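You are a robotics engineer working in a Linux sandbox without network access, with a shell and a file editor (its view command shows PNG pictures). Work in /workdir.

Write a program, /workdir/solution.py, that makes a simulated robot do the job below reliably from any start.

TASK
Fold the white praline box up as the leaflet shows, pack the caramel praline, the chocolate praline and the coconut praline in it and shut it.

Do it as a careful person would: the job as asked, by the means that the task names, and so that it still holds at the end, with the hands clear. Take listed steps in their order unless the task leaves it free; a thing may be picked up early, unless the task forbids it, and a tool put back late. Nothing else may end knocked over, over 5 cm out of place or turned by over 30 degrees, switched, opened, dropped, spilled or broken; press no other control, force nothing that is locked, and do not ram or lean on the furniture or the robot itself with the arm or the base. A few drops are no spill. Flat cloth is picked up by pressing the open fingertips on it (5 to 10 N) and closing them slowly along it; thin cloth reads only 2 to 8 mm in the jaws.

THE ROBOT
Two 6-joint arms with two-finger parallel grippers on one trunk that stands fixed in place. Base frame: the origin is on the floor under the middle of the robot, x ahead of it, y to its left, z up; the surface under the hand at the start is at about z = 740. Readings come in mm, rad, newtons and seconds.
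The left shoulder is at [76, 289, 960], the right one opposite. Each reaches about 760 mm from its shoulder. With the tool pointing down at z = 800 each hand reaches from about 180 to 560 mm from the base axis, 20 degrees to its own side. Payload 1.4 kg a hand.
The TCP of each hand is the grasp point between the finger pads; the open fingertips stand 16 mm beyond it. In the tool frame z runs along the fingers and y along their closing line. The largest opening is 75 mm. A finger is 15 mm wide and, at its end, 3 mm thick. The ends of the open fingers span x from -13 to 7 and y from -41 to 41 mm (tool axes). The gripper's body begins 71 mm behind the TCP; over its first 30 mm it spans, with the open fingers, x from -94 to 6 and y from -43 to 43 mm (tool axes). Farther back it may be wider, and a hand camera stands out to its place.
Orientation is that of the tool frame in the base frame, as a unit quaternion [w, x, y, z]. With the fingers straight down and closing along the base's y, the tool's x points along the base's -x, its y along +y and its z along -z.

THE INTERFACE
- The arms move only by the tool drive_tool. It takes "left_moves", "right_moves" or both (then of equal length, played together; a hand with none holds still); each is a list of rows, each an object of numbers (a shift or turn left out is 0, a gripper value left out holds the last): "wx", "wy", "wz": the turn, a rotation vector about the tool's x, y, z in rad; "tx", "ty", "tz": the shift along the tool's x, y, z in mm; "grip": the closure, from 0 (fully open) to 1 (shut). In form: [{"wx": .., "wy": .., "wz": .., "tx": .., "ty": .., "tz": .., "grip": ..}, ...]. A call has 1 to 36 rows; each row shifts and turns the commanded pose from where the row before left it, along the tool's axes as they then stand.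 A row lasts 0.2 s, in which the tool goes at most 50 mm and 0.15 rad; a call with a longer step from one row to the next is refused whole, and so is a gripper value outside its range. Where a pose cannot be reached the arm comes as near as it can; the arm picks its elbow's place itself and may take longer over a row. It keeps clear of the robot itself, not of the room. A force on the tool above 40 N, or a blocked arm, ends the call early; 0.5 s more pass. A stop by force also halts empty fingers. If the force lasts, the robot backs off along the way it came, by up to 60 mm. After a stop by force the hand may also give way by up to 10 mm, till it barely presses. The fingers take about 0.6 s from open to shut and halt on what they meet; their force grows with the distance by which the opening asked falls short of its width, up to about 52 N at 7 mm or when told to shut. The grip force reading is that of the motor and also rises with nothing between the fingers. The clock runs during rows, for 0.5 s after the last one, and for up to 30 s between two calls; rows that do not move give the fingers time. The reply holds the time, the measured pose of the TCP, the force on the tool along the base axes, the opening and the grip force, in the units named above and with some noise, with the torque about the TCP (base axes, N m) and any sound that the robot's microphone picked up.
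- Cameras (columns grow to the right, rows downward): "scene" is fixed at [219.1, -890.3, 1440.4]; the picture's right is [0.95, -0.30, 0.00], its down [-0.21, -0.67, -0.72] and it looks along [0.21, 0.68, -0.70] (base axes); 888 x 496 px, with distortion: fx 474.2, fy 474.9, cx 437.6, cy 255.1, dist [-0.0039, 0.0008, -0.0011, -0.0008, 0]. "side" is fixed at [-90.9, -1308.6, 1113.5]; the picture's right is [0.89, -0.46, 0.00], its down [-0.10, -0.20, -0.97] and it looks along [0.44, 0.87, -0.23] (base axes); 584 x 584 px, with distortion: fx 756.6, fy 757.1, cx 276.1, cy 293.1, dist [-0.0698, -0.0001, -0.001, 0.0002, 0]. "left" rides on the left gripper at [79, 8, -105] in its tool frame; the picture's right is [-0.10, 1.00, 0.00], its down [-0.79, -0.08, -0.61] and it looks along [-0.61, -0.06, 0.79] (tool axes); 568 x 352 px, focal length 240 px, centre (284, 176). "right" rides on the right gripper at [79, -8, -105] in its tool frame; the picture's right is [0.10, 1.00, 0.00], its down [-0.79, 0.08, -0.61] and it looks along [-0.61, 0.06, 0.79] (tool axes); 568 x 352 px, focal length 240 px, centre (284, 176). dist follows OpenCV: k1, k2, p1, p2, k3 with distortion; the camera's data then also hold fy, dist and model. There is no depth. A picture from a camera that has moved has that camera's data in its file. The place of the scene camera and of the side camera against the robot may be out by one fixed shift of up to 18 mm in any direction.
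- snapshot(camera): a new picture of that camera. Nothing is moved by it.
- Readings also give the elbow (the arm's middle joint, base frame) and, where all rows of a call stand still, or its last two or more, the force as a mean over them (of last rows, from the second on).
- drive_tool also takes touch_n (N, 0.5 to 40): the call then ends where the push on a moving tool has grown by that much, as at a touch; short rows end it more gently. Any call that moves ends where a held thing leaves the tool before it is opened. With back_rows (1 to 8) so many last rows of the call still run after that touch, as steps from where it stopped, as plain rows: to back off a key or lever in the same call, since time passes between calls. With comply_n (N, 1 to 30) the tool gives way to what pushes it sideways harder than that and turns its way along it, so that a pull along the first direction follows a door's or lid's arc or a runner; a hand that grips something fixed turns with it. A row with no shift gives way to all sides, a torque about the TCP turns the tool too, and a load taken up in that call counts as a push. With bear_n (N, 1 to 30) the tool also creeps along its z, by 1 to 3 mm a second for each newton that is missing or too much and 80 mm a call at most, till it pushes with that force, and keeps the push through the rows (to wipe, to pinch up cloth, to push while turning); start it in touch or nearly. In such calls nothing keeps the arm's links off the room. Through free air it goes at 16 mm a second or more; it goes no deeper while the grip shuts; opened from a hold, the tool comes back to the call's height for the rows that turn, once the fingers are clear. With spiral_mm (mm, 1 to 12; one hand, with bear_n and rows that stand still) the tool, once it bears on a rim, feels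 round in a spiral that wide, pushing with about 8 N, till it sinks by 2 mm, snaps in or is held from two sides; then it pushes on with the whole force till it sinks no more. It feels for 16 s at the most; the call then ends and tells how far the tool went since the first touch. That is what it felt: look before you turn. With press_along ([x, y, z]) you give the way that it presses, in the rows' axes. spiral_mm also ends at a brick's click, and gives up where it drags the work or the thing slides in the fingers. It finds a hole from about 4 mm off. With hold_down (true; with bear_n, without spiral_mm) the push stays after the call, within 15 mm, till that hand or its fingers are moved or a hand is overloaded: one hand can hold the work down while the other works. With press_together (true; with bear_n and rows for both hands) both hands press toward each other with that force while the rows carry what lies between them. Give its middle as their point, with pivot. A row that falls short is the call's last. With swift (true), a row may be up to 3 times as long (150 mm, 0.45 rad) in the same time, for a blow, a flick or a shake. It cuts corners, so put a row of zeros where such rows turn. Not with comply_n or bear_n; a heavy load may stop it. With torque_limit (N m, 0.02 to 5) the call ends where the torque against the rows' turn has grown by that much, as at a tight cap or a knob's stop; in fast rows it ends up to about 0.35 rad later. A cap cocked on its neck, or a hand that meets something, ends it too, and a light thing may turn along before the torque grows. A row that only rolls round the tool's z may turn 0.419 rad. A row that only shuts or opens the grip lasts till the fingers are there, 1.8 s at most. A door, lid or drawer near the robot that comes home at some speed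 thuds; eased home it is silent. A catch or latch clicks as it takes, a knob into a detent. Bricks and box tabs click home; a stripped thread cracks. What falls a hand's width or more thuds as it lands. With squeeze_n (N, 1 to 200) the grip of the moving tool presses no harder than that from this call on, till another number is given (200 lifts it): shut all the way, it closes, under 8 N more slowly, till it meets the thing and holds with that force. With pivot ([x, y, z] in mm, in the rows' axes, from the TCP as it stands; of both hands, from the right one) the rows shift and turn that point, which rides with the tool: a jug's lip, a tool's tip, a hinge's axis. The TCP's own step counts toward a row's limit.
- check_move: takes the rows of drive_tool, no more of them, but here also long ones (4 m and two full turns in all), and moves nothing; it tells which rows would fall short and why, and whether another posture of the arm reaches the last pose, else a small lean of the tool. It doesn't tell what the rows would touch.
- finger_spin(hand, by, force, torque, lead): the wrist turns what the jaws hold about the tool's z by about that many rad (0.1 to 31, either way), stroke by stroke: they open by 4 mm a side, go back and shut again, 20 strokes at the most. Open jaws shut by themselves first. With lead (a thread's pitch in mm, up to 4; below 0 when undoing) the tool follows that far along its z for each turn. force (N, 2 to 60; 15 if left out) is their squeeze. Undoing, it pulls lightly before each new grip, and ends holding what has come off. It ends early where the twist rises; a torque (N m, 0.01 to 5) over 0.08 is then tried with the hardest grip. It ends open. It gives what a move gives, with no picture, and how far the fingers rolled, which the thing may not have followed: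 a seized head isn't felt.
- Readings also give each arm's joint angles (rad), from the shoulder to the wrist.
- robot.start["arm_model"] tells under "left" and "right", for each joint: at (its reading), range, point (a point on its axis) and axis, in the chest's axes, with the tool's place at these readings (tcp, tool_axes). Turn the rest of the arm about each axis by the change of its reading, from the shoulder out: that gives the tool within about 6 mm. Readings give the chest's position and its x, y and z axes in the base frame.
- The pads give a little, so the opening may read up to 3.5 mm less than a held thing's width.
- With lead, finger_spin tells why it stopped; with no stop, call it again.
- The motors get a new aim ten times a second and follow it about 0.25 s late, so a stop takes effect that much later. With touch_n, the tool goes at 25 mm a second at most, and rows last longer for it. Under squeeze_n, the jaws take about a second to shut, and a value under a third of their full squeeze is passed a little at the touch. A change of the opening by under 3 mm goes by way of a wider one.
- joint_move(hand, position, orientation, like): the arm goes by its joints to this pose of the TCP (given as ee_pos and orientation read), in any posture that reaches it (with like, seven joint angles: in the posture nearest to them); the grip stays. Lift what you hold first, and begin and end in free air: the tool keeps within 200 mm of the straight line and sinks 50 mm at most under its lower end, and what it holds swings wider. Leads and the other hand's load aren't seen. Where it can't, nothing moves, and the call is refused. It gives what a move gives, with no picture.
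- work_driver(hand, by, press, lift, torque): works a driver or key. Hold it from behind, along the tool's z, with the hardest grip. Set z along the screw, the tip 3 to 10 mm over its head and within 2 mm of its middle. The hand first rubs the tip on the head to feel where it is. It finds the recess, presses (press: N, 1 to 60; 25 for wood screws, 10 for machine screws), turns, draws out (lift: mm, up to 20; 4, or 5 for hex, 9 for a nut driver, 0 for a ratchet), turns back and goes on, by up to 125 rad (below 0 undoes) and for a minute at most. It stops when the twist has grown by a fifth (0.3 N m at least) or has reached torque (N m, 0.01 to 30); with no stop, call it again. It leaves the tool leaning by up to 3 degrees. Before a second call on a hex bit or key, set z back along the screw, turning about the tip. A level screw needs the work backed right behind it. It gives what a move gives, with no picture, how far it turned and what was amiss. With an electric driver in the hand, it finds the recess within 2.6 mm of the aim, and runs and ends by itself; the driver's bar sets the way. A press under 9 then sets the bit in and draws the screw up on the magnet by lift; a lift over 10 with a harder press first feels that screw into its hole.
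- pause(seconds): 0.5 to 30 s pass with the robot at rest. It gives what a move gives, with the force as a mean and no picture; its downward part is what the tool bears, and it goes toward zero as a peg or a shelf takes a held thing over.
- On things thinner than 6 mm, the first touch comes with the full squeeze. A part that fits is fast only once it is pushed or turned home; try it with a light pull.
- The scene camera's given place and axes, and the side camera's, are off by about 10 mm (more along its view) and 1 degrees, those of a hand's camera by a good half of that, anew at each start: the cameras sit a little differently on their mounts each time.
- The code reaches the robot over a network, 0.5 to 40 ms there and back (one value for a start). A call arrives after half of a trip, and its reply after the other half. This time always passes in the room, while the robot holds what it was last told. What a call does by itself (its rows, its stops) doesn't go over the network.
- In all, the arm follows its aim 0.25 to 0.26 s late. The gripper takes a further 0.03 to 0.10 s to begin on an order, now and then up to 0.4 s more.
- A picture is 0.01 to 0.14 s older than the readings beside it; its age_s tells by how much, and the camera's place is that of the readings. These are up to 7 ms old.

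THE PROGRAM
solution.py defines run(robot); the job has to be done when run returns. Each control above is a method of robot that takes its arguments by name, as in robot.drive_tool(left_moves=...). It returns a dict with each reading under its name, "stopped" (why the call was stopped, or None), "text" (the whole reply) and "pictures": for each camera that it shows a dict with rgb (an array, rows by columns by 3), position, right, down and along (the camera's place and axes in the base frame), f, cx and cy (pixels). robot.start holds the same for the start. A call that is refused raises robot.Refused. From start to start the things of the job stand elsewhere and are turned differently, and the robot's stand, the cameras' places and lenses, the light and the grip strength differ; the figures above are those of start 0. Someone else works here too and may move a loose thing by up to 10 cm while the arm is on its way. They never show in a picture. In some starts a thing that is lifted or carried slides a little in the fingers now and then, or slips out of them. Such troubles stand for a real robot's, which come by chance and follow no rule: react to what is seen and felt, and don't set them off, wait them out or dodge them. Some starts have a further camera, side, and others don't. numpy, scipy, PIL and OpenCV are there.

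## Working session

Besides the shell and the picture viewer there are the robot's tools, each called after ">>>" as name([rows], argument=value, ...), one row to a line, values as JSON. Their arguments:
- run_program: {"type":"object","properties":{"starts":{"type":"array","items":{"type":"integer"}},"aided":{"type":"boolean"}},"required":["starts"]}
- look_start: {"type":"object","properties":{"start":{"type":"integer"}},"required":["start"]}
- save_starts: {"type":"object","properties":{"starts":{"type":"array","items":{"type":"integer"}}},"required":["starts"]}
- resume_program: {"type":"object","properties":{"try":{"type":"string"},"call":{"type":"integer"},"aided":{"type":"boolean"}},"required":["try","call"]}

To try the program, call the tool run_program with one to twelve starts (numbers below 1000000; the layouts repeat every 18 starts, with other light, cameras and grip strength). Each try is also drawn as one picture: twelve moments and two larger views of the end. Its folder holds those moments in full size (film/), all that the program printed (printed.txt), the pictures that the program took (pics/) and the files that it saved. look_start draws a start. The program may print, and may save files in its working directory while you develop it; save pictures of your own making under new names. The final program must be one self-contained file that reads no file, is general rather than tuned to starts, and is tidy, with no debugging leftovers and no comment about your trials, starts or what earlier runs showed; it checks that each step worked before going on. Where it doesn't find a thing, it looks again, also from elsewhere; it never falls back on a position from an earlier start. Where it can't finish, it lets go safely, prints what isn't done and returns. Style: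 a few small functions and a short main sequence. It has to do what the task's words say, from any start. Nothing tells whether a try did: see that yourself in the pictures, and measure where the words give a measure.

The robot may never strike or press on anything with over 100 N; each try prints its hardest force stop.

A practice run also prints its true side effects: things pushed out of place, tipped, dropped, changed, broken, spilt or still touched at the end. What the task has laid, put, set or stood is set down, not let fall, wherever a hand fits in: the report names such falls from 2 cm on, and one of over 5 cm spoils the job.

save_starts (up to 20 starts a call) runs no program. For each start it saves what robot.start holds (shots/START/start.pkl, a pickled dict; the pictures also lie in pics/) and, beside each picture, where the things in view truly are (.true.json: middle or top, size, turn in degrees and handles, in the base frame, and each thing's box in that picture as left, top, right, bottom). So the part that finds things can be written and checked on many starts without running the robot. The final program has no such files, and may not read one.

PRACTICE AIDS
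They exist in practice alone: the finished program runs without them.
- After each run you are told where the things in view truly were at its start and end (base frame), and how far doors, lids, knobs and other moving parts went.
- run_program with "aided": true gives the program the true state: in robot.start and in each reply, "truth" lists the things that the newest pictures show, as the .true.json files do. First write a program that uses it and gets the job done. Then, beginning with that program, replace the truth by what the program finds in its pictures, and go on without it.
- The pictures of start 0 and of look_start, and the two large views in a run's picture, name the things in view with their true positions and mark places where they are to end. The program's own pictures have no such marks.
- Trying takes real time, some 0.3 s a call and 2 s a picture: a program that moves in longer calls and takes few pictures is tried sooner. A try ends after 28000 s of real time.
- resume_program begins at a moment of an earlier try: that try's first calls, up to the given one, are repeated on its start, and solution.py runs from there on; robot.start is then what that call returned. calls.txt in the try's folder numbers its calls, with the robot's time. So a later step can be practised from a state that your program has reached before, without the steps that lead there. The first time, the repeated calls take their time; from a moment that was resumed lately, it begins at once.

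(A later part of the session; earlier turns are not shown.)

>>> run_program(starts=[443,415,421,423])

```text
start 443: the program ran to its end; ended at 1230 s after 716 calls; force stops 0; side effects: none; picture: runs/095_start443/film.png
truly, at the start (base frame, mm): white praline box middle [497.0, -98.0, 741.0], turned 177.0 degrees; caramel praline middle [500.0, 341.0, 758.0], turned 11.0 degrees; white praline box inside top [497.0, -100.0, 743.0], turned 177.0 degrees; chocolate praline middle [516.0, 262.0, 758.0], turned 51.0 degrees; coconut praline middle [531.0, 184.0, 758.0], turned 91.0 degrees; white praline box right side middle [376.0, -90.0, 741.0], turned to 0.0 degrees (shut 90.0, open 0.0); white praline box right back ear middle [368.0, -217.0, 741.0], turned to 0.0 degrees (shut 90.0, open 0.0); white praline box right front ear middle [384.0, 37.0, 741.0], turned to -0.0 degrees (shut 90.0, open 0.0); praline board middle [516.0, 262.0, 745.0], turned -169.0 degrees; white praline box back wall middle [490.0, -224.0, 741.0], turned to -0.0 degrees (shut 90.0, open 0.0); white praline box inner wall middle [508.0, 85.0, 741.0], turned to 0.0 degrees (shut 90.0, open 0.0); white praline box front wall middle [505.0, 29.0, 741.0], turned to -0.0 degrees (shut 90.0, open 0.0); white praline box wall top middle [507.0, 57.0, 741.0], turned to -0.0 degrees (shut 90.0, open 0.0); white praline box right lid wing middle [370.0, -342.0, 741.0], turned to 0.0 degrees (shut 90.0, open 0.0); white praline box lid middle [482.0, -346.0, 741.0], turned to 0.0 degrees (shut 90.0, open 0.0); white praline box left side middle [619.0, -105.0, 741.0], turned to 0.0 degrees (shut 90.0, open 0.0)
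truly, at the end (base frame, mm): white praline box middle [391.0, -129.0, 741.0], turned -179.0 degrees; caramel praline middle [353.0, -164.0, 751.0], turned -96.0 degrees; white praline box inside top [391.0, -131.0, 743.0], turned -179.0 degrees; chocolate praline middle [422.0, -86.0, 751.0], turned 39.0 degrees; coconut praline middle [354.0, -87.0, 751.0], turned 67.0 degrees; praline board middle [516.0, 262.0, 745.0], turned -169.0 degrees; white praline box right back ear middle [324.0, -229.0, 766.0], turned to 89.5 degrees (shut 90.0, open 0.0); white praline box back wall middle [393.0, -232.0, 767.0], turned to 87.6 degrees (shut 90.0, open 0.0); white praline box left back ear middle [461.0, -227.0, 767.0], turned to 89.4 degrees (shut 90.0, open 0.0); white praline box lid middle [391.0, -136.0, 788.0], turned to 94.4 degrees (shut 90.0, open 0.0); white praline box right lid wing middle [299.0, -135.0, 768.0], turned to 88.8 degrees (shut 90.0, open 0.0); white praline box right side middle [295.0, -131.0, 767.0], turned to 90.0 degrees (shut 90.0, open 0.0); white praline box wall top middle [390.0, -31.0, 792.0], turned to 89.6 degrees (shut 90.0, open 0.0); white praline box right front ear middle [323.0, -32.0, 767.0], turned to 89.6 degrees (shut 90.0, open 0.0); white praline box left lid wing middle [483.0, -132.0, 768.0], turned to 90.4 degrees (shut 90.0, open 0.0); white praline box front wall middle [390.0, -27.0, 767.0], turned to 89.4 degrees (shut 90.0, open 0.0)
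truly, parts that move: white praline box right side turns from 90 (shut) to 0 (open) degrees: 0 at the start, 0 to 131 on the way, 90 at the end; white praline box right back ear turns from 90 (shut) to 0 (open) degrees: 0 at the start, 0 to 149.9 on the way, 89.5 at the end; white praline box right front ear turns from 90 (shut) to 0 (open) degrees: -0 at the start, -0.5 to 149.5 on the way, 89.6 at the end; white praline box back wall turns from 90 (shut) to 0 (open) degrees: -0 at the start, -2.8 to 90.5 on the way, 87.6 at the end; white praline box inner wall turns from 90 (shut) to 0 (open) degrees: 0 at the start, 0 to 134.7 on the way, 89.6 at the end; white praline box front wall turns from 90 (shut) to 0 (open) degrees: -0 at the start, -1.5 to 92.3 on the way, 89.4 at the end; white praline box wall top turns from 90 (shut) to 0 (open) degrees: -0 at the start, -2.4 to 92.5 on the way, 89.6 at the end; white praline box right lid wing turns from 90 (shut) to 0 (open) degrees: 0 at the start, 0 to 151 on the way, 88.8 at the end
The box is folded, packed and shut.

start 415: the program ran to its end; ended at 1180 s after 718 calls; force stops 4, the hardest at 40 N; side effects: none; picture: runs/095_start415/film.png
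truly, at the start (base frame, mm): white praline box middle [390.0, -150.0, 741.0], turned -177.0 degrees; caramel praline middle [306.0, 267.0, 758.0], turned 35.0 degrees; white praline box inside top [390.0, -152.0, 743.0], turned -177.0 degrees; chocolate praline middle [352.0, 202.0, 758.0], turned 75.0 degrees; coconut praline middle [397.0, 136.0, 758.0], turned 115.0 degrees; praline board middle [352.0, 202.0, 745.0], turned -145.0 degrees; white praline box right front ear middle [263.0, -29.0, 741.0], turned to -0.0 degrees (shut 90.0, open 0.0); white praline box front wall middle [385.0, -24.0, 741.0], turned to -0.0 degrees (shut 90.0, open 0.0); white praline box wall top middle [383.0, 5.0, 741.0], turned to -0.0 degrees (shut 90.0, open 0.0); white praline box right side middle [269.0, -156.0, 741.0], turned to 0.0 degrees (shut 90.0, open 0.0); white praline box inner wall middle [382.0, 32.0, 741.0], turned to 0.0 degrees (shut 90.0, open 0.0); white praline box left front ear middle [506.0, -18.0, 741.0], turned to -0.0 degrees (shut 90.0, open 0.0); white praline box left side middle [512.0, -145.0, 741.0], turned to 0.0 degrees (shut 90.0, open 0.0); white praline box right back ear middle [275.0, -282.0, 741.0], turned to 0.0 degrees (shut 90.0, open 0.0); white praline box back wall middle [396.0, -277.0, 741.0], turned to -0.0 degrees (shut 90.0, open 0.0); white praline box left back ear middle [517.0, -271.0, 741.0], turned to 0.0 degrees (shut 90.0, open 0.0)
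truly, at the end (base frame, mm): white praline box middle [375.0, -117.0, 741.0], turned -179.0 degrees; caramel praline middle [342.0, -156.0, 751.0], turned -14.0 degrees; white praline box inside top [375.0, -119.0, 743.0], turned -179.0 degrees; chocolate praline middle [407.0, -80.0, 751.0], turned 47.0 degrees; coconut praline middle [336.0, -76.0, 751.0], turned 104.0 degrees; praline board middle [352.0, 202.0, 745.0], turned -145.0 degrees; white praline box right back ear middle [308.0, -217.0, 766.0], turned to 89.5 degrees (shut 90.0, open 0.0); white praline box back wall middle [377.0, -220.0, 767.0], turned to 87.6 degrees (shut 90.0, open 0.0); white praline box left back ear middle [445.0, -214.0, 767.0], turned to 89.4 degrees (shut 90.0, open 0.0); red napkin middle [601.0, 360.0, 753.0], its own corners [[669.0, 344.0, 741.0], [676.0, 424.0, 751.0], [499.0, 339.0, 741.0], [608.0, 261.0, 742.0]], 35% lying open; white praline box lid middle [375.0, -124.0, 788.0], turned to 94.4 degrees (shut 90.0, open 0.0); white praline box right lid wing middle [285.0, -123.0, 768.0], turned to 94.2 degrees (shut 90.0, open 0.0); white praline box right side middle [279.0, -119.0, 767.0], turned to 90.0 degrees (shut 90.0, open 0.0); white praline box wall top middle [373.0, -19.0, 791.0], turned to 91.2 degrees (shut 90.0, open 0.0); white praline box front wall middle [373.0, -15.0, 767.0], turned to 89.5 degrees (shut 90.0, open 0.0); white praline box right front ear middle [306.0, -20.0, 767.0], turned to 89.6 degrees (shut 90.0, open 0.0)
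truly, parts that move: white praline box right front ear turns from 90 (shut) to 0 (open) degrees: -0 at the start, -3.1 to 149.3 on the way, 89.6 at the end; white praline box front wall turns from 90 (shut) to 0 (open) degrees: -0 at the start, -1 to 90.6 on the way, 89.5 at the end; white praline box wall top turns from 90 (shut) to 0 (open) degrees: -0 at the start, -2.7 to 94.9 on the way, 91.2 at the end; white praline box right side turns from 90 (shut) to 0 (open) degrees: 0 at the start, 0 to 136.6 on the way, 90 at the end; white praline box inner wall turns from 90 (shut) to 0 (open) degrees: 0 at the start, 0 to 134.1 on the way, 89.3 at the end; white praline box left front ear turns from 90 (shut) to 0 (open) degrees: -0 at the start, -4.4 to 149.9 on the way, 89.6 at the end; white praline box left side turns from 90 (shut) to 0 (open) degrees: 0 at the start, 0 to 137.5 on the way, 89.6 at the end; white praline box right back ear turns from 90 (shut) to 0 (open) degrees: 0 at the start, -3.2 to 150.1 on the way, 89.5 at the end
Trying again: the right arm: stopped in row 11 (right hand): the force on the tool passed its limit at 40 N (the readings are from after the stop); the commanded pose is now the measured one
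Trying again: the right arm: stopped in row 14 (right hand): the force on the tool passed its limit at 40 N (the readings are from after the stop); the commanded pose is now the measured one
Trying again: the left arm: stopped in row 2 (right hand): the arm was blocked; the commanded pose is now the measured one
Trying again: the right arm: stopped in row 3 (right hand): the force on the tool passed its limit at 40 N (the readings are from after the stop); the commanded pose is now the measured one
Trying again: the right arm: stopped in row 16 (right hand): the force on the tool passed its limit at 40 N (the readings are from after the stop); the commanded pose is now the measured one
The box is folded, packed and shut.

start 421: the program ran to its end; ended at 1141 s after 681 calls; force stops 0; side effects: none; picture: runs/095_start421/film.png
truly, at the start (base frame, mm): white praline box middle [386.0, -9.0, 741.0], turned 172.0 degrees; caramel praline middle [342.0, 279.0, 758.0], turned 76.0 degrees; white praline box inside top [386.0, -10.0, 743.0], turned 172.0 degrees; chocolate praline middle [419.0, 259.0, 758.0], turned 116.0 degrees; coconut praline middle [497.0, 239.0, 758.0], turned 156.0 degrees; white praline box right side middle [265.0, 8.0, 741.0], turned to 0.0 degrees (shut 90.0, open 0.0); white praline box right back ear middle [248.0, -117.0, 741.0], turned to 0.0 degrees (shut 90.0, open 0.0); praline board middle [419.0, 259.0, 745.0], turned -104.0 degrees; white praline box right front ear middle [283.0, 134.0, 741.0], turned to -0.0 degrees (shut 90.0, open 0.0); white praline box back wall middle [369.0, -134.0, 741.0], turned to -0.0 degrees (shut 90.0, open 0.0); white praline box front wall middle [403.0, 117.0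, 741.0], turned to -0.0 degrees (shut 90.0, open 0.0); white praline box wall top middle [407.0, 145.0, 741.0], turned to -0.0 degrees (shut 90.0, open 0.0); white praline box inner wall middle [411.0, 173.0, 741.0], turned to 0.0 degrees (shut 90.0, open 0.0); white praline box right lid wing middle [241.0, -243.0, 741.0], turned to 0.0 degrees (shut 90.0, open 0.0); white praline box left side middle [506.0, -25.0, 741.0], turned to 0.0 degrees (shut 90.0, open 0.0); white praline box lid middle [352.0, -255.0, 741.0], turned to 0.0 degrees (shut 90.0, open 0.0)
truly, at the end (base frame, mm): white praline box middle [392.0, -116.0, 741.0], turned 180.0 degrees; caramel praline middle [358.0, -150.0, 751.0], turned 24.0 degrees; white praline box inside top [392.0, -118.0, 743.0], turned 180.0 degrees; chocolate praline middle [422.0, -79.0, 751.0], turned 77.0 degrees; coconut praline middle [353.0, -74.0, 751.0], turned 128.0 degrees; praline board middle [419.0, 258.0, 745.0], turned -104.0 degrees; white praline box right back ear middle [323.0, -215.0, 767.0], turned to 89.4 degrees (shut 90.0, open 0.0); white praline box back wall middle [392.0, -219.0, 767.0], turned to 87.6 degrees (shut 90.0, open 0.0); white praline box left back ear middle [461.0, -215.0, 767.0], turned to 89.4 degrees (shut 90.0, open 0.0); blue dish cloth middle [581.0, -622.0, 759.0], its own corners [[471.0, -668.0, 746.0], [565.0, -585.0, 741.0], [704.0, -550.0, 741.0], [579.0, -676.0, 741.0]], 34% lying open; red napkin middle [601.0, 460.0, 753.0], its own corners [[669.0, 444.0, 741.0], [676.0, 524.0, 751.0], [499.0, 439.0, 741.0], [608.0, 361.0, 742.0]], 35% lying open; white praline box lid middle [392.0, -124.0, 788.0], turned to 94.4 degrees (shut 90.0, open 0.0); white praline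 box right lid wing middle [300.0, -121.0, 768.0], turned to 89.3 degrees (shut 90.0, open 0.0); white praline box right side middle [295.0, -116.0, 767.0], turned to 89.6 degrees (shut 90.0, open 0.0); white praline box wall top middle [392.0, -18.0, 792.0], turned to 89.2 degrees (shut 90.0, open 0.0); white praline box right front ear middle [325.0, -18.0, 767.0], turned to 89.6 degrees (shut 90.0, open 0.0)
truly, parts that move: white praline box right side turns from 90 (shut) to 0 (open) degrees: 0 at the start, 0 to 138.5 on the way, 89.6 at the end; white praline box right back ear turns from 90 (shut) to 0 (open) degrees: 0 at the start, -6.1 to 149.8 on the way, 89.4 at the end; white praline box right front ear turns from 90 (shut) to 0 (open) degrees: -0 at the start, -6 to 149.6 on the way, 89.6 at the end; white praline box back wall turns from 90 (shut) to 0 (open) degrees: -0 at the start, -2.7 to 90.5 on the way, 87.6 at the end; white praline box front wall turns from 90 (shut) to 0 (open) degrees: -0 at the start, -1.4 to 90.9 on the way, 89.4 at the end; white praline box wall top turns from 90 (shut) to 0 (open) degrees: -0 at the start, -0.8 to 92.2 on the way, 89.2 at the end; white praline box inner wall turns from 90 (shut) to 0 (open) degrees: 0 at the start, -0.1 to 134.1 on the way, 90.5 at the end; white praline box right lid wing turns from 90 (shut) to 0 (open) degrees: 0 at the start, 0 to 150.9 on the way, 89.3 at the end
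The box is folded, packed and shut.

start 423: the program ran to its end; ended at 1182 s after 721 calls; force stops 1, the hardest at 40 N; side effects: none; picture: runs/095_start423/film.png
truly, at the start (base frame, mm): white praline box middle [430.0, -209.0, 741.0], turned -152.0 degrees; caramel praline middle [390.0, 89.0, 758.0], turned 90.0 degrees; white praline box inside top [431.0, -210.0, 743.0], turned -152.0 degrees; chocolate praline middle [470.0, 90.0, 758.0], turned 130.0 degrees; coconut praline middle [550.0, 90.0, 758.0], turned 170.0 degrees; praline board middle [470.0, 90.0, 745.0], turned -90.0 degrees; white praline box inner wall middle [344.0, -47.0, 741.0], turned to 0.0 degrees (shut 90.0, open 0.0); white praline box right front ear middle [263.0, -153.0, 741.0], turned to -0.0 degrees (shut 90.0, open 0.0); white praline box wall top middle [357.0, -72.0, 741.0], turned to -0.0 degrees (shut 90.0, open 0.0); white praline box right side middle [322.0, -266.0, 741.0], turned to 0.0 degrees (shut 90.0, open 0.0); white praline box front wall middle [370.0, -97.0, 741.0], turned to -0.0 degrees (shut 90.0, open 0.0); white praline box left front ear middle [477.0, -39.0, 741.0], turned to -0.0 degrees (shut 90.0, open 0.0); white praline box right back ear middle [382.0, -377.0, 741.0], turned to 0.0 degrees (shut 90.0, open 0.0); white praline box back wall middle [490.0, -320.0, 741.0], turned to -0.0 degrees (shut 90.0, open 0.0); white praline box left side middle [537.0, -151.0, 741.0], turned to 0.0 degrees (shut 90.0, open 0.0); white praline box left back ear middle [596.0, -263.0, 741.0], turned to 0.0 degrees (shut 90.0, open 0.0)
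truly, at the end (base frame, mm): white praline box middle [401.0, -130.0, 741.0], turned 177.0 degrees; caramel praline middle [365.0, -164.0, 751.0], turned 67.0 degrees; white praline box inside top [401.0, -131.0, 743.0], turned 177.0 degrees; chocolate praline middle [437.0, -97.0, 751.0], turned 111.0 degrees; coconut praline middle [362.0, -93.0, 751.0], turned 142.0 degrees; white praline box back wall middle [397.0, -232.0, 767.0], turned to 87.6 degrees (shut 90.0, open 0.0); white praline box right back ear middle [328.0, -225.0, 766.0], turned to 89.5 degrees (shut 90.0, open 0.0); white praline box left back ear middle [465.0, -231.0, 767.0], turned to 89.4 degrees (shut 90.0, open 0.0); praline board middle [470.0, 90.0, 745.0], turned -90.0 degrees; white praline box lid middle [401.0, -137.0, 788.0], turned to 94.4 degrees (shut 90.0, open 0.0); red napkin middle [651.0, 309.0, 753.0], its own corners [[719.0, 293.0, 741.0], [726.0, 374.0, 751.0], [550.0, 289.0, 741.0], [658.0, 210.0, 742.0]], 35% lying open; white praline box right lid wing middle [309.0, -130.0, 768.0], turned to 88.8 degrees (shut 90.0, open 0.0); white praline box right side middle [305.0, -125.0, 767.0], turned to 90.1 degrees (shut 90.0, open 0.0); white praline box left lid wing middle [493.0, -138.0, 768.0], turned to 89.5 degrees (shut 90.0, open 0.0); white praline box left side middle [498.0, -134.0, 767.0], turned to 89.6 degrees (shut 90.0, open 0.0); white praline box wall top middle [406.0, -31.0, 791.0], turned to 91.9 degrees (shut 90.0, open 0.0)
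truly, parts that move: white praline box inner wall turns from 90 (shut) to 0 (open) degrees: 0 at the start, -0.1 to 133.4 on the way, 87.4 at the end; white praline box right front ear turns from 90 (shut) to 0 (open) degrees: -0 at the start, -6 to 148.9 on the way, 89.6 at the end; white praline box wall top turns from 90 (shut) to 0 (open) degrees: -0 at the start, -0.7 to 95 on the way, 91.9 at the end; white praline box right side turns from 90 (shut) to 0 (open) degrees: 0 at the start, 0 to 138.5 on the way, 90.1 at the end; white praline box front wall turns from 90 (shut) to 0 (open) degrees: -0 at the start, -1.3 to 90.5 on the way, 89.4 at the end; white praline box left front ear turns from 90 (shut) to 0 (open) degrees: -0 at the start, -5 to 147.7 on the way, 89.6 at the end; white praline box right back ear turns from 90 (shut) to 0 (open) degrees: 0 at the start, -6.2 to 150.5 on the way, 89.5 at the end; white praline box back wall turns from 90 (shut) to 0 (open) degrees: -0 at the start, -3.3 to 90.5 on the way, 87.6 at the end
Trying again: the right arm: stopped in row 3 (right hand): the force on the tool passed its limit at 40 N (the readings are from after the stop); the commanded pose is now the measured one
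Trying again: the flap's edge is not held
The box is folded, packed and shut.
```

>>> run_program(starts=[414,420,422,424])

```text
start 414: the program ran to its end; ended at 1128 s after 670 calls; force stops 0; side effects: none; picture: runs/096_start414/film.png
truly, at the start (base frame, mm): white praline box middle [493.0, -252.0, 741.0], turned 154.0 degrees; caramel praline middle [463.0, 53.0, 758.0], turned -160.0 degrees; white praline box inside top [493.0, -254.0, 743.0], turned 154.0 degrees; chocolate praline middle [436.0, 128.0, 758.0], turned -120.0 degrees; coconut praline middle [408.0, 203.0, 758.0], turned -80.0 degrees; white praline box right side middle [384.0, -199.0, 741.0], turned to 0.0 degrees (shut 90.0, open 0.0); praline board middle [436.0, 128.0, 745.0], turned 20.0 degrees; white praline box right back ear middle [329.0, -313.0, 741.0], turned to 0.0 degrees (shut 90.0, open 0.0); white praline box right front ear middle [439.0, -84.0, 741.0], turned to -0.0 degrees (shut 90.0, open 0.0); white praline box back wall middle [438.0, -366.0, 741.0], turned to -0.0 degrees (shut 90.0, open 0.0); white praline box front wall middle [549.0, -138.0, 741.0], turned to -0.0 degrees (shut 90.0, open 0.0); white praline box wall top middle [561.0, -112.0, 741.0], turned to -0.0 degrees (shut 90.0, open 0.0); white praline box inner wall middle [573.0, -87.0, 741.0], turned to 0.0 degrees (shut 90.0, open 0.0); white praline box right lid wing middle [283.0, -430.0, 741.0], turned to 0.0 degrees (shut 90.0, open 0.0); white praline box left side middle [603.0, -305.0, 741.0], turned to 0.0 degrees (shut 90.0, open 0.0); white praline box lid middle [385.0, -476.0, 741.0], turned to 0.0 degrees (shut 90.0, open 0.0)
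truly, at the end (base frame, mm): white praline box middle [402.0, -131.0, 741.0], turned 179.0 degrees; caramel praline middle [368.0, -161.0, 751.0], turned 175.0 degrees; white praline box inside top [402.0, -133.0, 743.0], turned 179.0 degrees; chocolate praline middle [436.0, -97.0, 751.0], turned -143.0 degrees; coconut praline middle [365.0, -89.0, 751.0], turned -117.0 degrees; white praline box right back ear middle [332.0, -229.0, 767.0], turned to 89.4 degrees (shut 90.0, open 0.0); white praline box back wall middle [401.0, -234.0, 767.0], turned to 87.6 degrees (shut 90.0, open 0.0); praline board middle [436.0, 128.0, 745.0], turned 20.0 degrees; white praline box left back ear middle [470.0, -230.0, 767.0], turned to 89.4 degrees (shut 90.0, open 0.0); white praline box lid middle [402.0, -138.0, 788.0], turned to 94.4 degrees (shut 90.0, open 0.0); white praline box right lid wing middle [310.0, -135.0, 768.0], turned to 89.4 degrees (shut 90.0, open 0.0); white praline box right side middle [305.0, -130.0, 767.0], turned to 89.7 degrees (shut 90.0, open 0.0); white praline box wall top middle [403.0, -33.0, 792.0], turned to 88.6 degrees (shut 90.0, open 0.0); white praline box right front ear middle [335.0, -32.0, 767.0], turned to 89.6 degrees (shut 90.0, open 0.0); white praline box left lid wing middle [493.0, -136.0, 768.0], turned to 93.0 degrees (shut 90.0, open 0.0); white praline box front wall middle [403.0, -29.0, 767.0], turned to 89.4 degrees (shut 90.0, open 0.0)
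truly, parts that move: white praline box right side turns from 90 (shut) to 0 (open) degrees: 0 at the start, 0 to 135.6 on the way, 89.7 at the end; white praline box right back ear turns from 90 (shut) to 0 (open) degrees: 0 at the start, -1.7 to 149.5 on the way, 89.4 at the end; white praline box right front ear turns from 90 (shut) to 0 (open) degrees: -0 at the start, -2 to 149.2 on the way, 89.6 at the end; white praline box back wall turns from 90 (shut) to 0 (open) degrees: -0 at the start, -3.2 to 90.5 on the way, 87.6 at the end; white praline box front wall turns from 90 (shut) to 0 (open) degrees: -0 at the start, -0.9 to 91.8 on the way, 89.4 at the end; white praline box wall top turns from 90 (shut) to 0 (open) degrees: -0 at the start, -0.7 to 92.1 on the way, 88.6 at the end; white praline box inner wall turns from 90 (shut) to 0 (open) degrees: 0 at the start, -0.1 to 134.4 on the way, 90.6 at the end; white praline box right lid wing turns from 90 (shut) to 0 (open) degrees: 0 at the start, 0 to 151.5 on the way, 89.4 at the end
Trying again: the flap's edge is not held
The box is folded, packed and shut.

start 420: the program ran to its end; ended at 1221 s after 704 calls; force stops 1, the hardest at 40 N; side effects: none; picture: runs/096_start420/film.png
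truly, at the start (base frame, mm): white praline box middle [424.0, -199.0, 741.0], turned 153.0 degrees; caramel praline middle [424.0, 173.0, 758.0], turned -51.0 degrees; white praline box inside top [423.0, -200.0, 743.0], turned 153.0 degrees; chocolate praline middle [362.0, 123.0, 758.0], turned -11.0 degrees; coconut praline middle [300.0, 72.0, 758.0], turned 29.0 degrees; praline board middle [362.0, 123.0, 745.0], turned 129.0 degrees; white praline box right side middle [316.0, -143.0, 741.0], turned to 0.0 degrees (shut 90.0, open 0.0); white praline box right back ear middle [258.0, -255.0, 741.0], turned to 0.0 degrees (shut 90.0, open 0.0); white praline box right front ear middle [375.0, -30.0, 741.0], turned to -0.0 degrees (shut 90.0, open 0.0); white praline box back wall middle [365.0, -311.0, 741.0], turned to -0.0 degrees (shut 90.0, open 0.0); white praline box front wall middle [482.0, -86.0, 741.0], turned to -0.0 degrees (shut 90.0, open 0.0); white praline box wall top middle [495.0, -61.0, 741.0], turned to -0.0 degrees (shut 90.0, open 0.0); white praline box inner wall middle [508.0, -36.0, 741.0], turned to 0.0 degrees (shut 90.0, open 0.0); white praline box right lid wing middle [209.0, -371.0, 741.0], turned to 0.0 degrees (shut 90.0, open 0.0); white praline box left side middle [532.0, -255.0, 741.0], turned to 0.0 degrees (shut 90.0, open 0.0); red napkin middle [651.0, 259.0, 753.0], its own corners [[719.0, 243.0, 741.0], [726.0, 324.0, 751.0], [550.0, 239.0, 741.0], [658.0, 160.0, 742.0]], 35% lying open
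truly, at the end (base frame, mm): white praline box middle [404.0, -125.0, 741.0], turned -180.0 degrees; caramel praline middle [368.0, -162.0, 751.0], turned -86.0 degrees; white praline box inside top [404.0, -127.0, 743.0], turned -180.0 degrees; chocolate praline middle [434.0, -89.0, 751.0], turned -55.0 degrees; coconut praline middle [366.0, -81.0, 751.0], turned 21.0 degrees; white praline box right back ear middle [336.0, -224.0, 766.0], turned to 89.5 degrees (shut 90.0, open 0.0); white praline box back wall middle [405.0, -228.0, 767.0], turned to 87.6 degrees (shut 90.0, open 0.0); praline board middle [362.0, 123.0, 745.0], turned 129.0 degrees; white praline box left back ear middle [473.0, -223.0, 767.0], turned to 89.4 degrees (shut 90.0, open 0.0); white praline box lid middle [404.0, -132.0, 788.0], turned to 94.3 degrees (shut 90.0, open 0.0); white praline box right lid wing middle [313.0, -130.0, 768.0], turned to 92.4 degrees (shut 90.0, open 0.0); white praline box right side middle [308.0, -126.0, 767.0], turned to 90.2 degrees (shut 90.0, open 0.0); red napkin middle [651.0, 259.0, 753.0], its own corners [[719.0, 243.0, 741.0], [726.0, 324.0, 751.0], [550.0, 239.0, 741.0], [658.0, 160.0, 742.0]], 35% lying open; white praline box left lid wing middle [494.0, -129.0, 768.0], turned to 96.1 degrees (shut 90.0, open 0.0); white praline box wall top middle [403.0, -27.0, 792.0], turned to 88.6 degrees (shut 90.0, open 0.0); white praline box right front ear middle [336.0, -27.0, 766.0], turned to 89.6 degrees (shut 90.0, open 0.0)
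truly, parts that move: white praline box right side turns from 90 (shut) to 0 (open) degrees: 0 at the start, 0 to 136.3 on the way, 90.2 at the end; white praline box right back ear turns from 90 (shut) to 0 (open) degrees: 0 at the start, -2.6 to 149.5 on the way, 89.5 at the end; white praline box right front ear turns from 90 (shut) to 0 (open) degrees: -0 at the start, -2.5 to 149 on the way, 89.6 at the end; white praline box back wall turns from 90 (shut) to 0 (open) degrees: -0 at the start, -3.1 to 90.5 on the way, 87.6 at the end; white praline box front wall turns from 90 (shut) to 0 (open) degrees: -0 at the start, -0.6 to 92.8 on the way, 89.4 at the end; white praline box wall top turns from 90 (shut) to 0 (open) degrees: -0 at the start, -0.7 to 91.7 on the way, 88.6 at the end; white praline box inner wall turns from 90 (shut) to 0 (open) degrees: 0 at the start, -0.1 to 133.7 on the way, 90.7 at the end; white praline box right lid wing turns from 90 (shut) to 0 (open) degrees: 0 at the start, 0 to 156.2 on the way, 92.4 at the end
Trying again: the right arm: stopped in row 15 (right hand): the force on the tool passed its limit at 40 N (the readings are from after the stop); the commanded pose is now the measured one
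The box is folded, packed and shut.

start 422: the program ran to its end; ended at 1168 s after 707 calls; force stops 4, the hardest at 40 N; side effects: none; picture: runs/096_start422/film.png
truly, at the start (base frame, mm): white praline box middle [498.0, -171.0, 741.0], turned 158.0 degrees; caramel praline middle [420.0, 169.0, 758.0], turned 102.0 degrees; white praline box inside top [498.0, -172.0, 743.0], turned 158.0 degrees; chocolate praline middle [498.0, 186.0, 758.0], turned 142.0 degrees; coconut praline middle [577.0, 203.0, 758.0], turned -178.0 degrees; white praline box right side middle [386.0, -125.0, 741.0], turned to 0.0 degrees (shut 90.0, open 0.0); white praline box right front ear middle [433.0, -7.0, 741.0], turned to -0.0 degrees (shut 90.0, open 0.0); white praline box right back ear middle [339.0, -242.0, 741.0], turned to 0.0 degrees (shut 90.0, open 0.0); white praline box front wall middle [546.0, -53.0, 741.0], turned to -0.0 degrees (shut 90.0, open 0.0); white praline box back wall middle [451.0, -288.0, 741.0], turned to -0.0 degrees (shut 90.0, open 0.0); white praline box wall top middle [556.0, -27.0, 741.0], turned to -0.0 degrees (shut 90.0, open 0.0); white praline box inner wall middle [567.0, -1.0, 741.0], turned to 0.0 degrees (shut 90.0, open 0.0); white praline box right lid wing middle [301.0, -362.0, 741.0], turned to 0.0 degrees (shut 90.0, open 0.0); white praline box left side middle [611.0, -216.0, 741.0], turned to 0.0 degrees (shut 90.0, open 0.0); praline board middle [498.0, 186.0, 745.0], turned -78.0 degrees; white praline box lid middle [406.0, -401.0, 741.0], turned to 0.0 degrees (shut 90.0, open 0.0)
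truly, at the end (base frame, mm): white praline box middle [404.0, -126.0, 741.0], turned -180.0 degrees; caramel praline middle [366.0, -159.0, 751.0], turned 67.0 degrees; white praline box inside top [404.0, -128.0, 743.0], turned -180.0 degrees; chocolate praline middle [436.0, -90.0, 751.0], turned 110.0 degrees; coconut praline middle [360.0, -83.0, 751.0], turned 141.0 degrees; praline board middle [498.0, 184.0, 745.0], turned -78.0 degrees; white praline box right back ear middle [336.0, -225.0, 767.0], turned to 89.4 degrees (shut 90.0, open 0.0); white praline box back wall middle [404.0, -229.0, 767.0], turned to 87.6 degrees (shut 90.0, open 0.0); white praline box left back ear middle [473.0, -225.0, 767.0], turned to 89.4 degrees (shut 90.0, open 0.0); white praline box lid middle [404.0, -133.0, 788.0], turned to 94.4 degrees (shut 90.0, open 0.0); white praline box right lid wing middle [313.0, -131.0, 768.0], turned to 93.2 degrees (shut 90.0, open 0.0); white praline box right side middle [307.0, -127.0, 767.0], turned to 89.6 degrees (shut 90.0, open 0.0); white praline box wall top middle [404.0, -28.0, 791.0], turned to 91.5 degrees (shut 90.0, open 0.0); white praline box right front ear middle [336.0, -28.0, 767.0], turned to 89.6 degrees (shut 90.0, open 0.0); white praline box front wall middle [404.0, -25.0, 767.0], turned to 89.4 degrees (shut 90.0, open 0.0); white praline box inner wall middle [404.0, -32.0, 767.0], turned to 87.9 degrees (shut 90.0, open 0.0)
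truly, parts that move: white praline box right side turns from 90 (shut) to 0 (open) degrees: 0 at the start, 0 to 136.6 on the way, 89.6 at the end; white praline box right front ear turns from 90 (shut) to 0 (open) degrees: -0 at the start, -3.1 to 149.2 on the way, 89.6 at the end; white praline box right back ear turns from 90 (shut) to 0 (open) degrees: 0 at the start, -3.2 to 149.8 on the way, 89.4 at the end; white praline box front wall turns from 90 (shut) to 0 (open) degrees: -0 at the start, -1.7 to 91.5 on the way, 89.4 at the end; white praline box back wall turns from 90 (shut) to 0 (open) degrees: -0 at the start, -3.4 to 90.5 on the way, 87.6 at the end; white praline box wall top turns from 90 (shut) to 0 (open) degrees: -0 at the start, -3.8 to 94.9 on the way, 91.5 at the end; white praline box inner wall turns from 90 (shut) to 0 (open) degrees: 0 at the start, 0 to 131.7 on the way, 87.9 at the end; white praline box right lid wing turns from 90 (shut) to 0 (open) degrees: 0 at the start, 0 to 158.1 on the way, 93.2 at the end
Trying again: the right arm: stopped in row 14 (right hand): the force on the tool passed its limit at 40 N (the readings are from after the stop); the commanded pose is now the measured one
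Trying again: the right arm: stopped in row 4 (right hand): the force on the tool passed its limit at 40 N (the readings are from after the stop); the commanded pose is now the measured one
Trying again: the right arm: stopped in row 11 (right hand): the force on the tool passed its limit at 40 N (the readings are from after the stop); the commanded pose is now the measured one
Trying again: the right arm: stopped in row 4 (right hand): the force on the tool passed its limit at 40 N (the readings are from after the stop); the commanded pose is now the measured one
The box is folded, packed and shut.

start 424: the program ran to its end; ended at 1191 s after 697 calls; force stops 0; side effects: none; picture: runs/096_start424/film.png
truly, at the start (base frame, mm): white praline box middle [467.0, -289.0, 741.0], turned -170.0 degrees; caramel praline middle [446.0, 72.0, 758.0], turned 82.0 degrees; white praline box inside top [467.0, -290.0, 743.0], turned -170.0 degrees; chocolate praline middle [526.0, 61.0, 758.0], turned 122.0 degrees; coconut praline middle [605.0, 49.0, 758.0], turned 162.0 degrees; white praline box right front ear middle [326.0, -183.0, 741.0], turned to -0.0 degrees (shut 90.0, open 0.0); white praline box right side middle [347.0, -309.0, 741.0], turned to 0.0 degrees (shut 90.0, open 0.0); white praline box front wall middle [446.0, -164.0, 741.0], turned to -0.0 degrees (shut 90.0, open 0.0); white praline box wall top middle [441.0, -136.0, 741.0], turned to -0.0 degrees (shut 90.0, open 0.0); white praline box inner wall middle [436.0, -108.0, 741.0], turned to 0.0 degrees (shut 90.0, open 0.0); white praline box right back ear middle [368.0, -433.0, 741.0], turned to 0.0 degrees (shut 90.0, open 0.0); praline board middle [526.0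, 61.0, 745.0], turned -98.0 degrees; white praline box back wall middle [488.0, -414.0, 741.0], turned to -0.0 degrees (shut 90.0, open 0.0); white praline box left front ear middle [565.0, -143.0, 741.0], turned to -0.0 degrees (shut 90.0, open 0.0); white praline box left side middle [587.0, -268.0, 741.0], turned to 0.0 degrees (shut 90.0, open 0.0); white praline box right lid wing middle [398.0, -555.0, 741.0], turned to 0.0 degrees (shut 90.0, open 0.0)
truly, at the end (base frame, mm): white praline box middle [415.0, -121.0, 741.0], turned 179.0 degrees; caramel praline middle [380.0, -151.0, 751.0], turned 56.0 degrees; white praline box inside top [415.0, -122.0, 743.0], turned 179.0 degrees; chocolate praline middle [450.0, -87.0, 751.0], turned 103.0 degrees; coconut praline middle [379.0, -76.0, 751.0], turned 135.0 degrees; white praline box right back ear middle [344.0, -218.0, 767.0], turned to 89.5 degrees (shut 90.0, open 0.0); white praline box back wall middle [413.0, -223.0, 767.0], turned to 87.6 degrees (shut 90.0, open 0.0); white praline box left back ear middle [482.0, -220.0, 767.0], turned to 89.5 degrees (shut 90.0, open 0.0); white praline box lid middle [414.0, -128.0, 788.0], turned to 94.4 degrees (shut 90.0, open 0.0); white praline box right lid wing middle [324.0, -123.0, 768.0], turned to 93.6 degrees (shut 90.0, open 0.0); white praline box right side middle [318.0, -119.0, 767.0], turned to 89.9 degrees (shut 90.0, open 0.0); praline board middle [526.0, 61.0, 745.0], turned -98.0 degrees; white praline box wall top middle [416.0, -22.0, 792.0], turned to 88.3 degrees (shut 90.0, open 0.0); white praline box right front ear middle [349.0, -21.0, 767.0], turned to 89.6 degrees (shut 90.0, open 0.0); white praline box front wall middle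 [416.0, -19.0, 767.0], turned to 89.4 degrees (shut 90.0, open 0.0); white praline box left lid wing middle [506.0, -126.0, 768.0], turned to 90.7 degrees (shut 90.0, open 0.0)
truly, parts that move: white praline box right front ear turns from 90 (shut) to 0 (open) degrees: -0 at the start, -5.1 to 149.2 on the way, 89.6 at the end; white praline box right side turns from 90 (shut) to 0 (open) degrees: 0 at the start, 0 to 138 on the way, 89.9 at the end; white praline box front wall turns from 90 (shut) to 0 (open) degrees: -0 at the start, -1.1 to 90.7 on the way, 89.4 at the end; white praline box wall top turns from 90 (shut) to 0 (open) degrees: -0 at the start, -3 to 91.8 on the way, 88.3 at the end; white praline box inner wall turns from 90 (shut) to 0 (open) degrees: 0 at the start, -0.1 to 133.6 on the way, 90.9 at the end; white praline box right back ear turns from 90 (shut) to 0 (open) degrees: 0 at the start, -5.2 to 150.4 on the way, 89.5 at the end; white praline box back wall turns from 90 (shut) to 0 (open) degrees: -0 at the start, -2.6 to 90.5 on the way, 87.6 at the end; white praline box left front ear turns from 90 (shut) to 0 (open) degrees: -0 at the start, -4.7 to 149.3 on the way, 89.6 at the end
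The box is folded, packed and shut.
```

```bash
cd /workdir; cmp solution.py runs/096_start424/solution.py && echo "same as tested"; grep -nE "\bck\(|truth|pickle|open\(|start [0-9]|TODO|debug" solution.py; python - <<'E'
import cv2,glob,numpy as np
ims=[]
for f in sorted(glob.glob('runs/09[56]_*/film.png')):
    im=cv2.resize(cv2.imread(f)[600:,640:],(400,250),interpolation=cv2.INTER_AREA); cv2.putText(im,f[14:17],(5,20),0,0.6,(0,255,0),2); ims.append(im)
cv2.imwrite('/tmp/ends.png',np.vstack([np.hstack(ims[:4]),np.hstack(ims[4:])]))
E
tail -22 solution.py
```

```text
same as tested
        left.let_go(30, 120)
    raise Failed("the lid does not stay shut")


STEPS = {"find the blank": Cell.survey, "fold the sides up": fold_sides, "turn the ears in": fold_ears,
         "fold and lock the front wall": fold_front, "fold the lid's wings and tuck flap": fold_lid_flaps,
         "pack the pralines": pack, "shut the lid": shut_lid}


def run(robot):
    cell, undone = Cell(robot), list(STEPS)
    try:
        while undone:
            STEPS[undone[0]](cell)
            undone.pop(0)
        print("The box is folded, packed and shut.")
    except (Failed, ValueError, robot.Refused) as trouble:
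        print(f"Stopped: {trouble}. Not done: {'; '.join(undone)}.")
    for arm in (cell.left, cell.right):
        with suppress(Failed, robot.Refused):
            arm.let_go(62)
            arm.park()
```

View /tmp/ends.png

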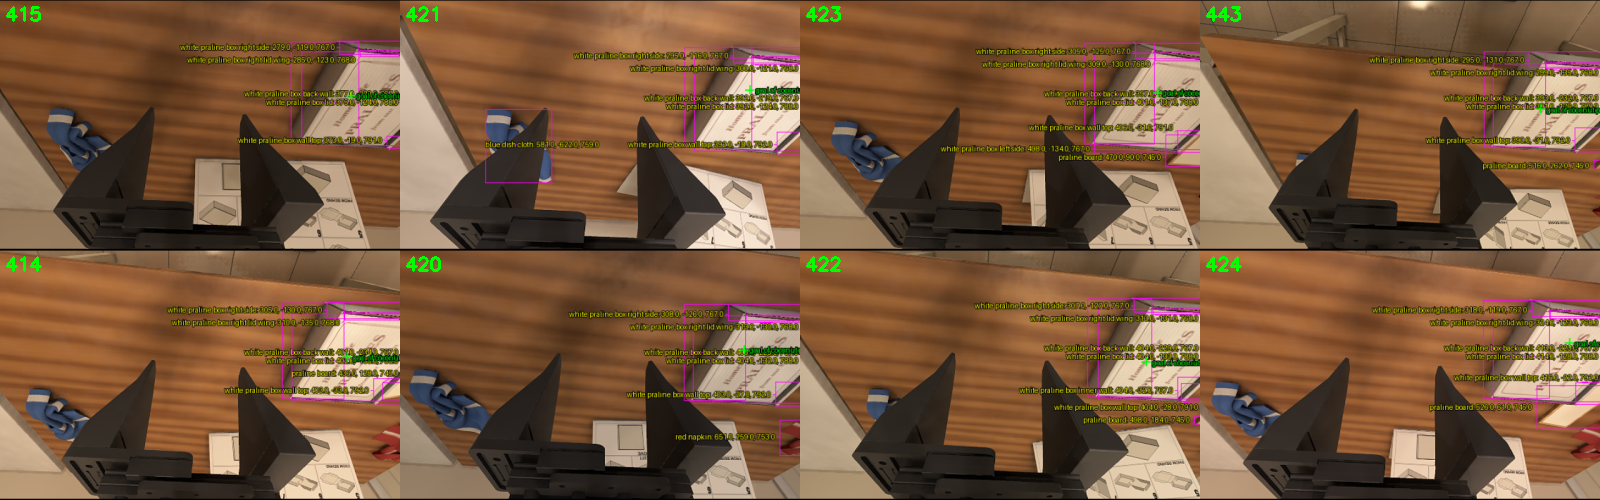

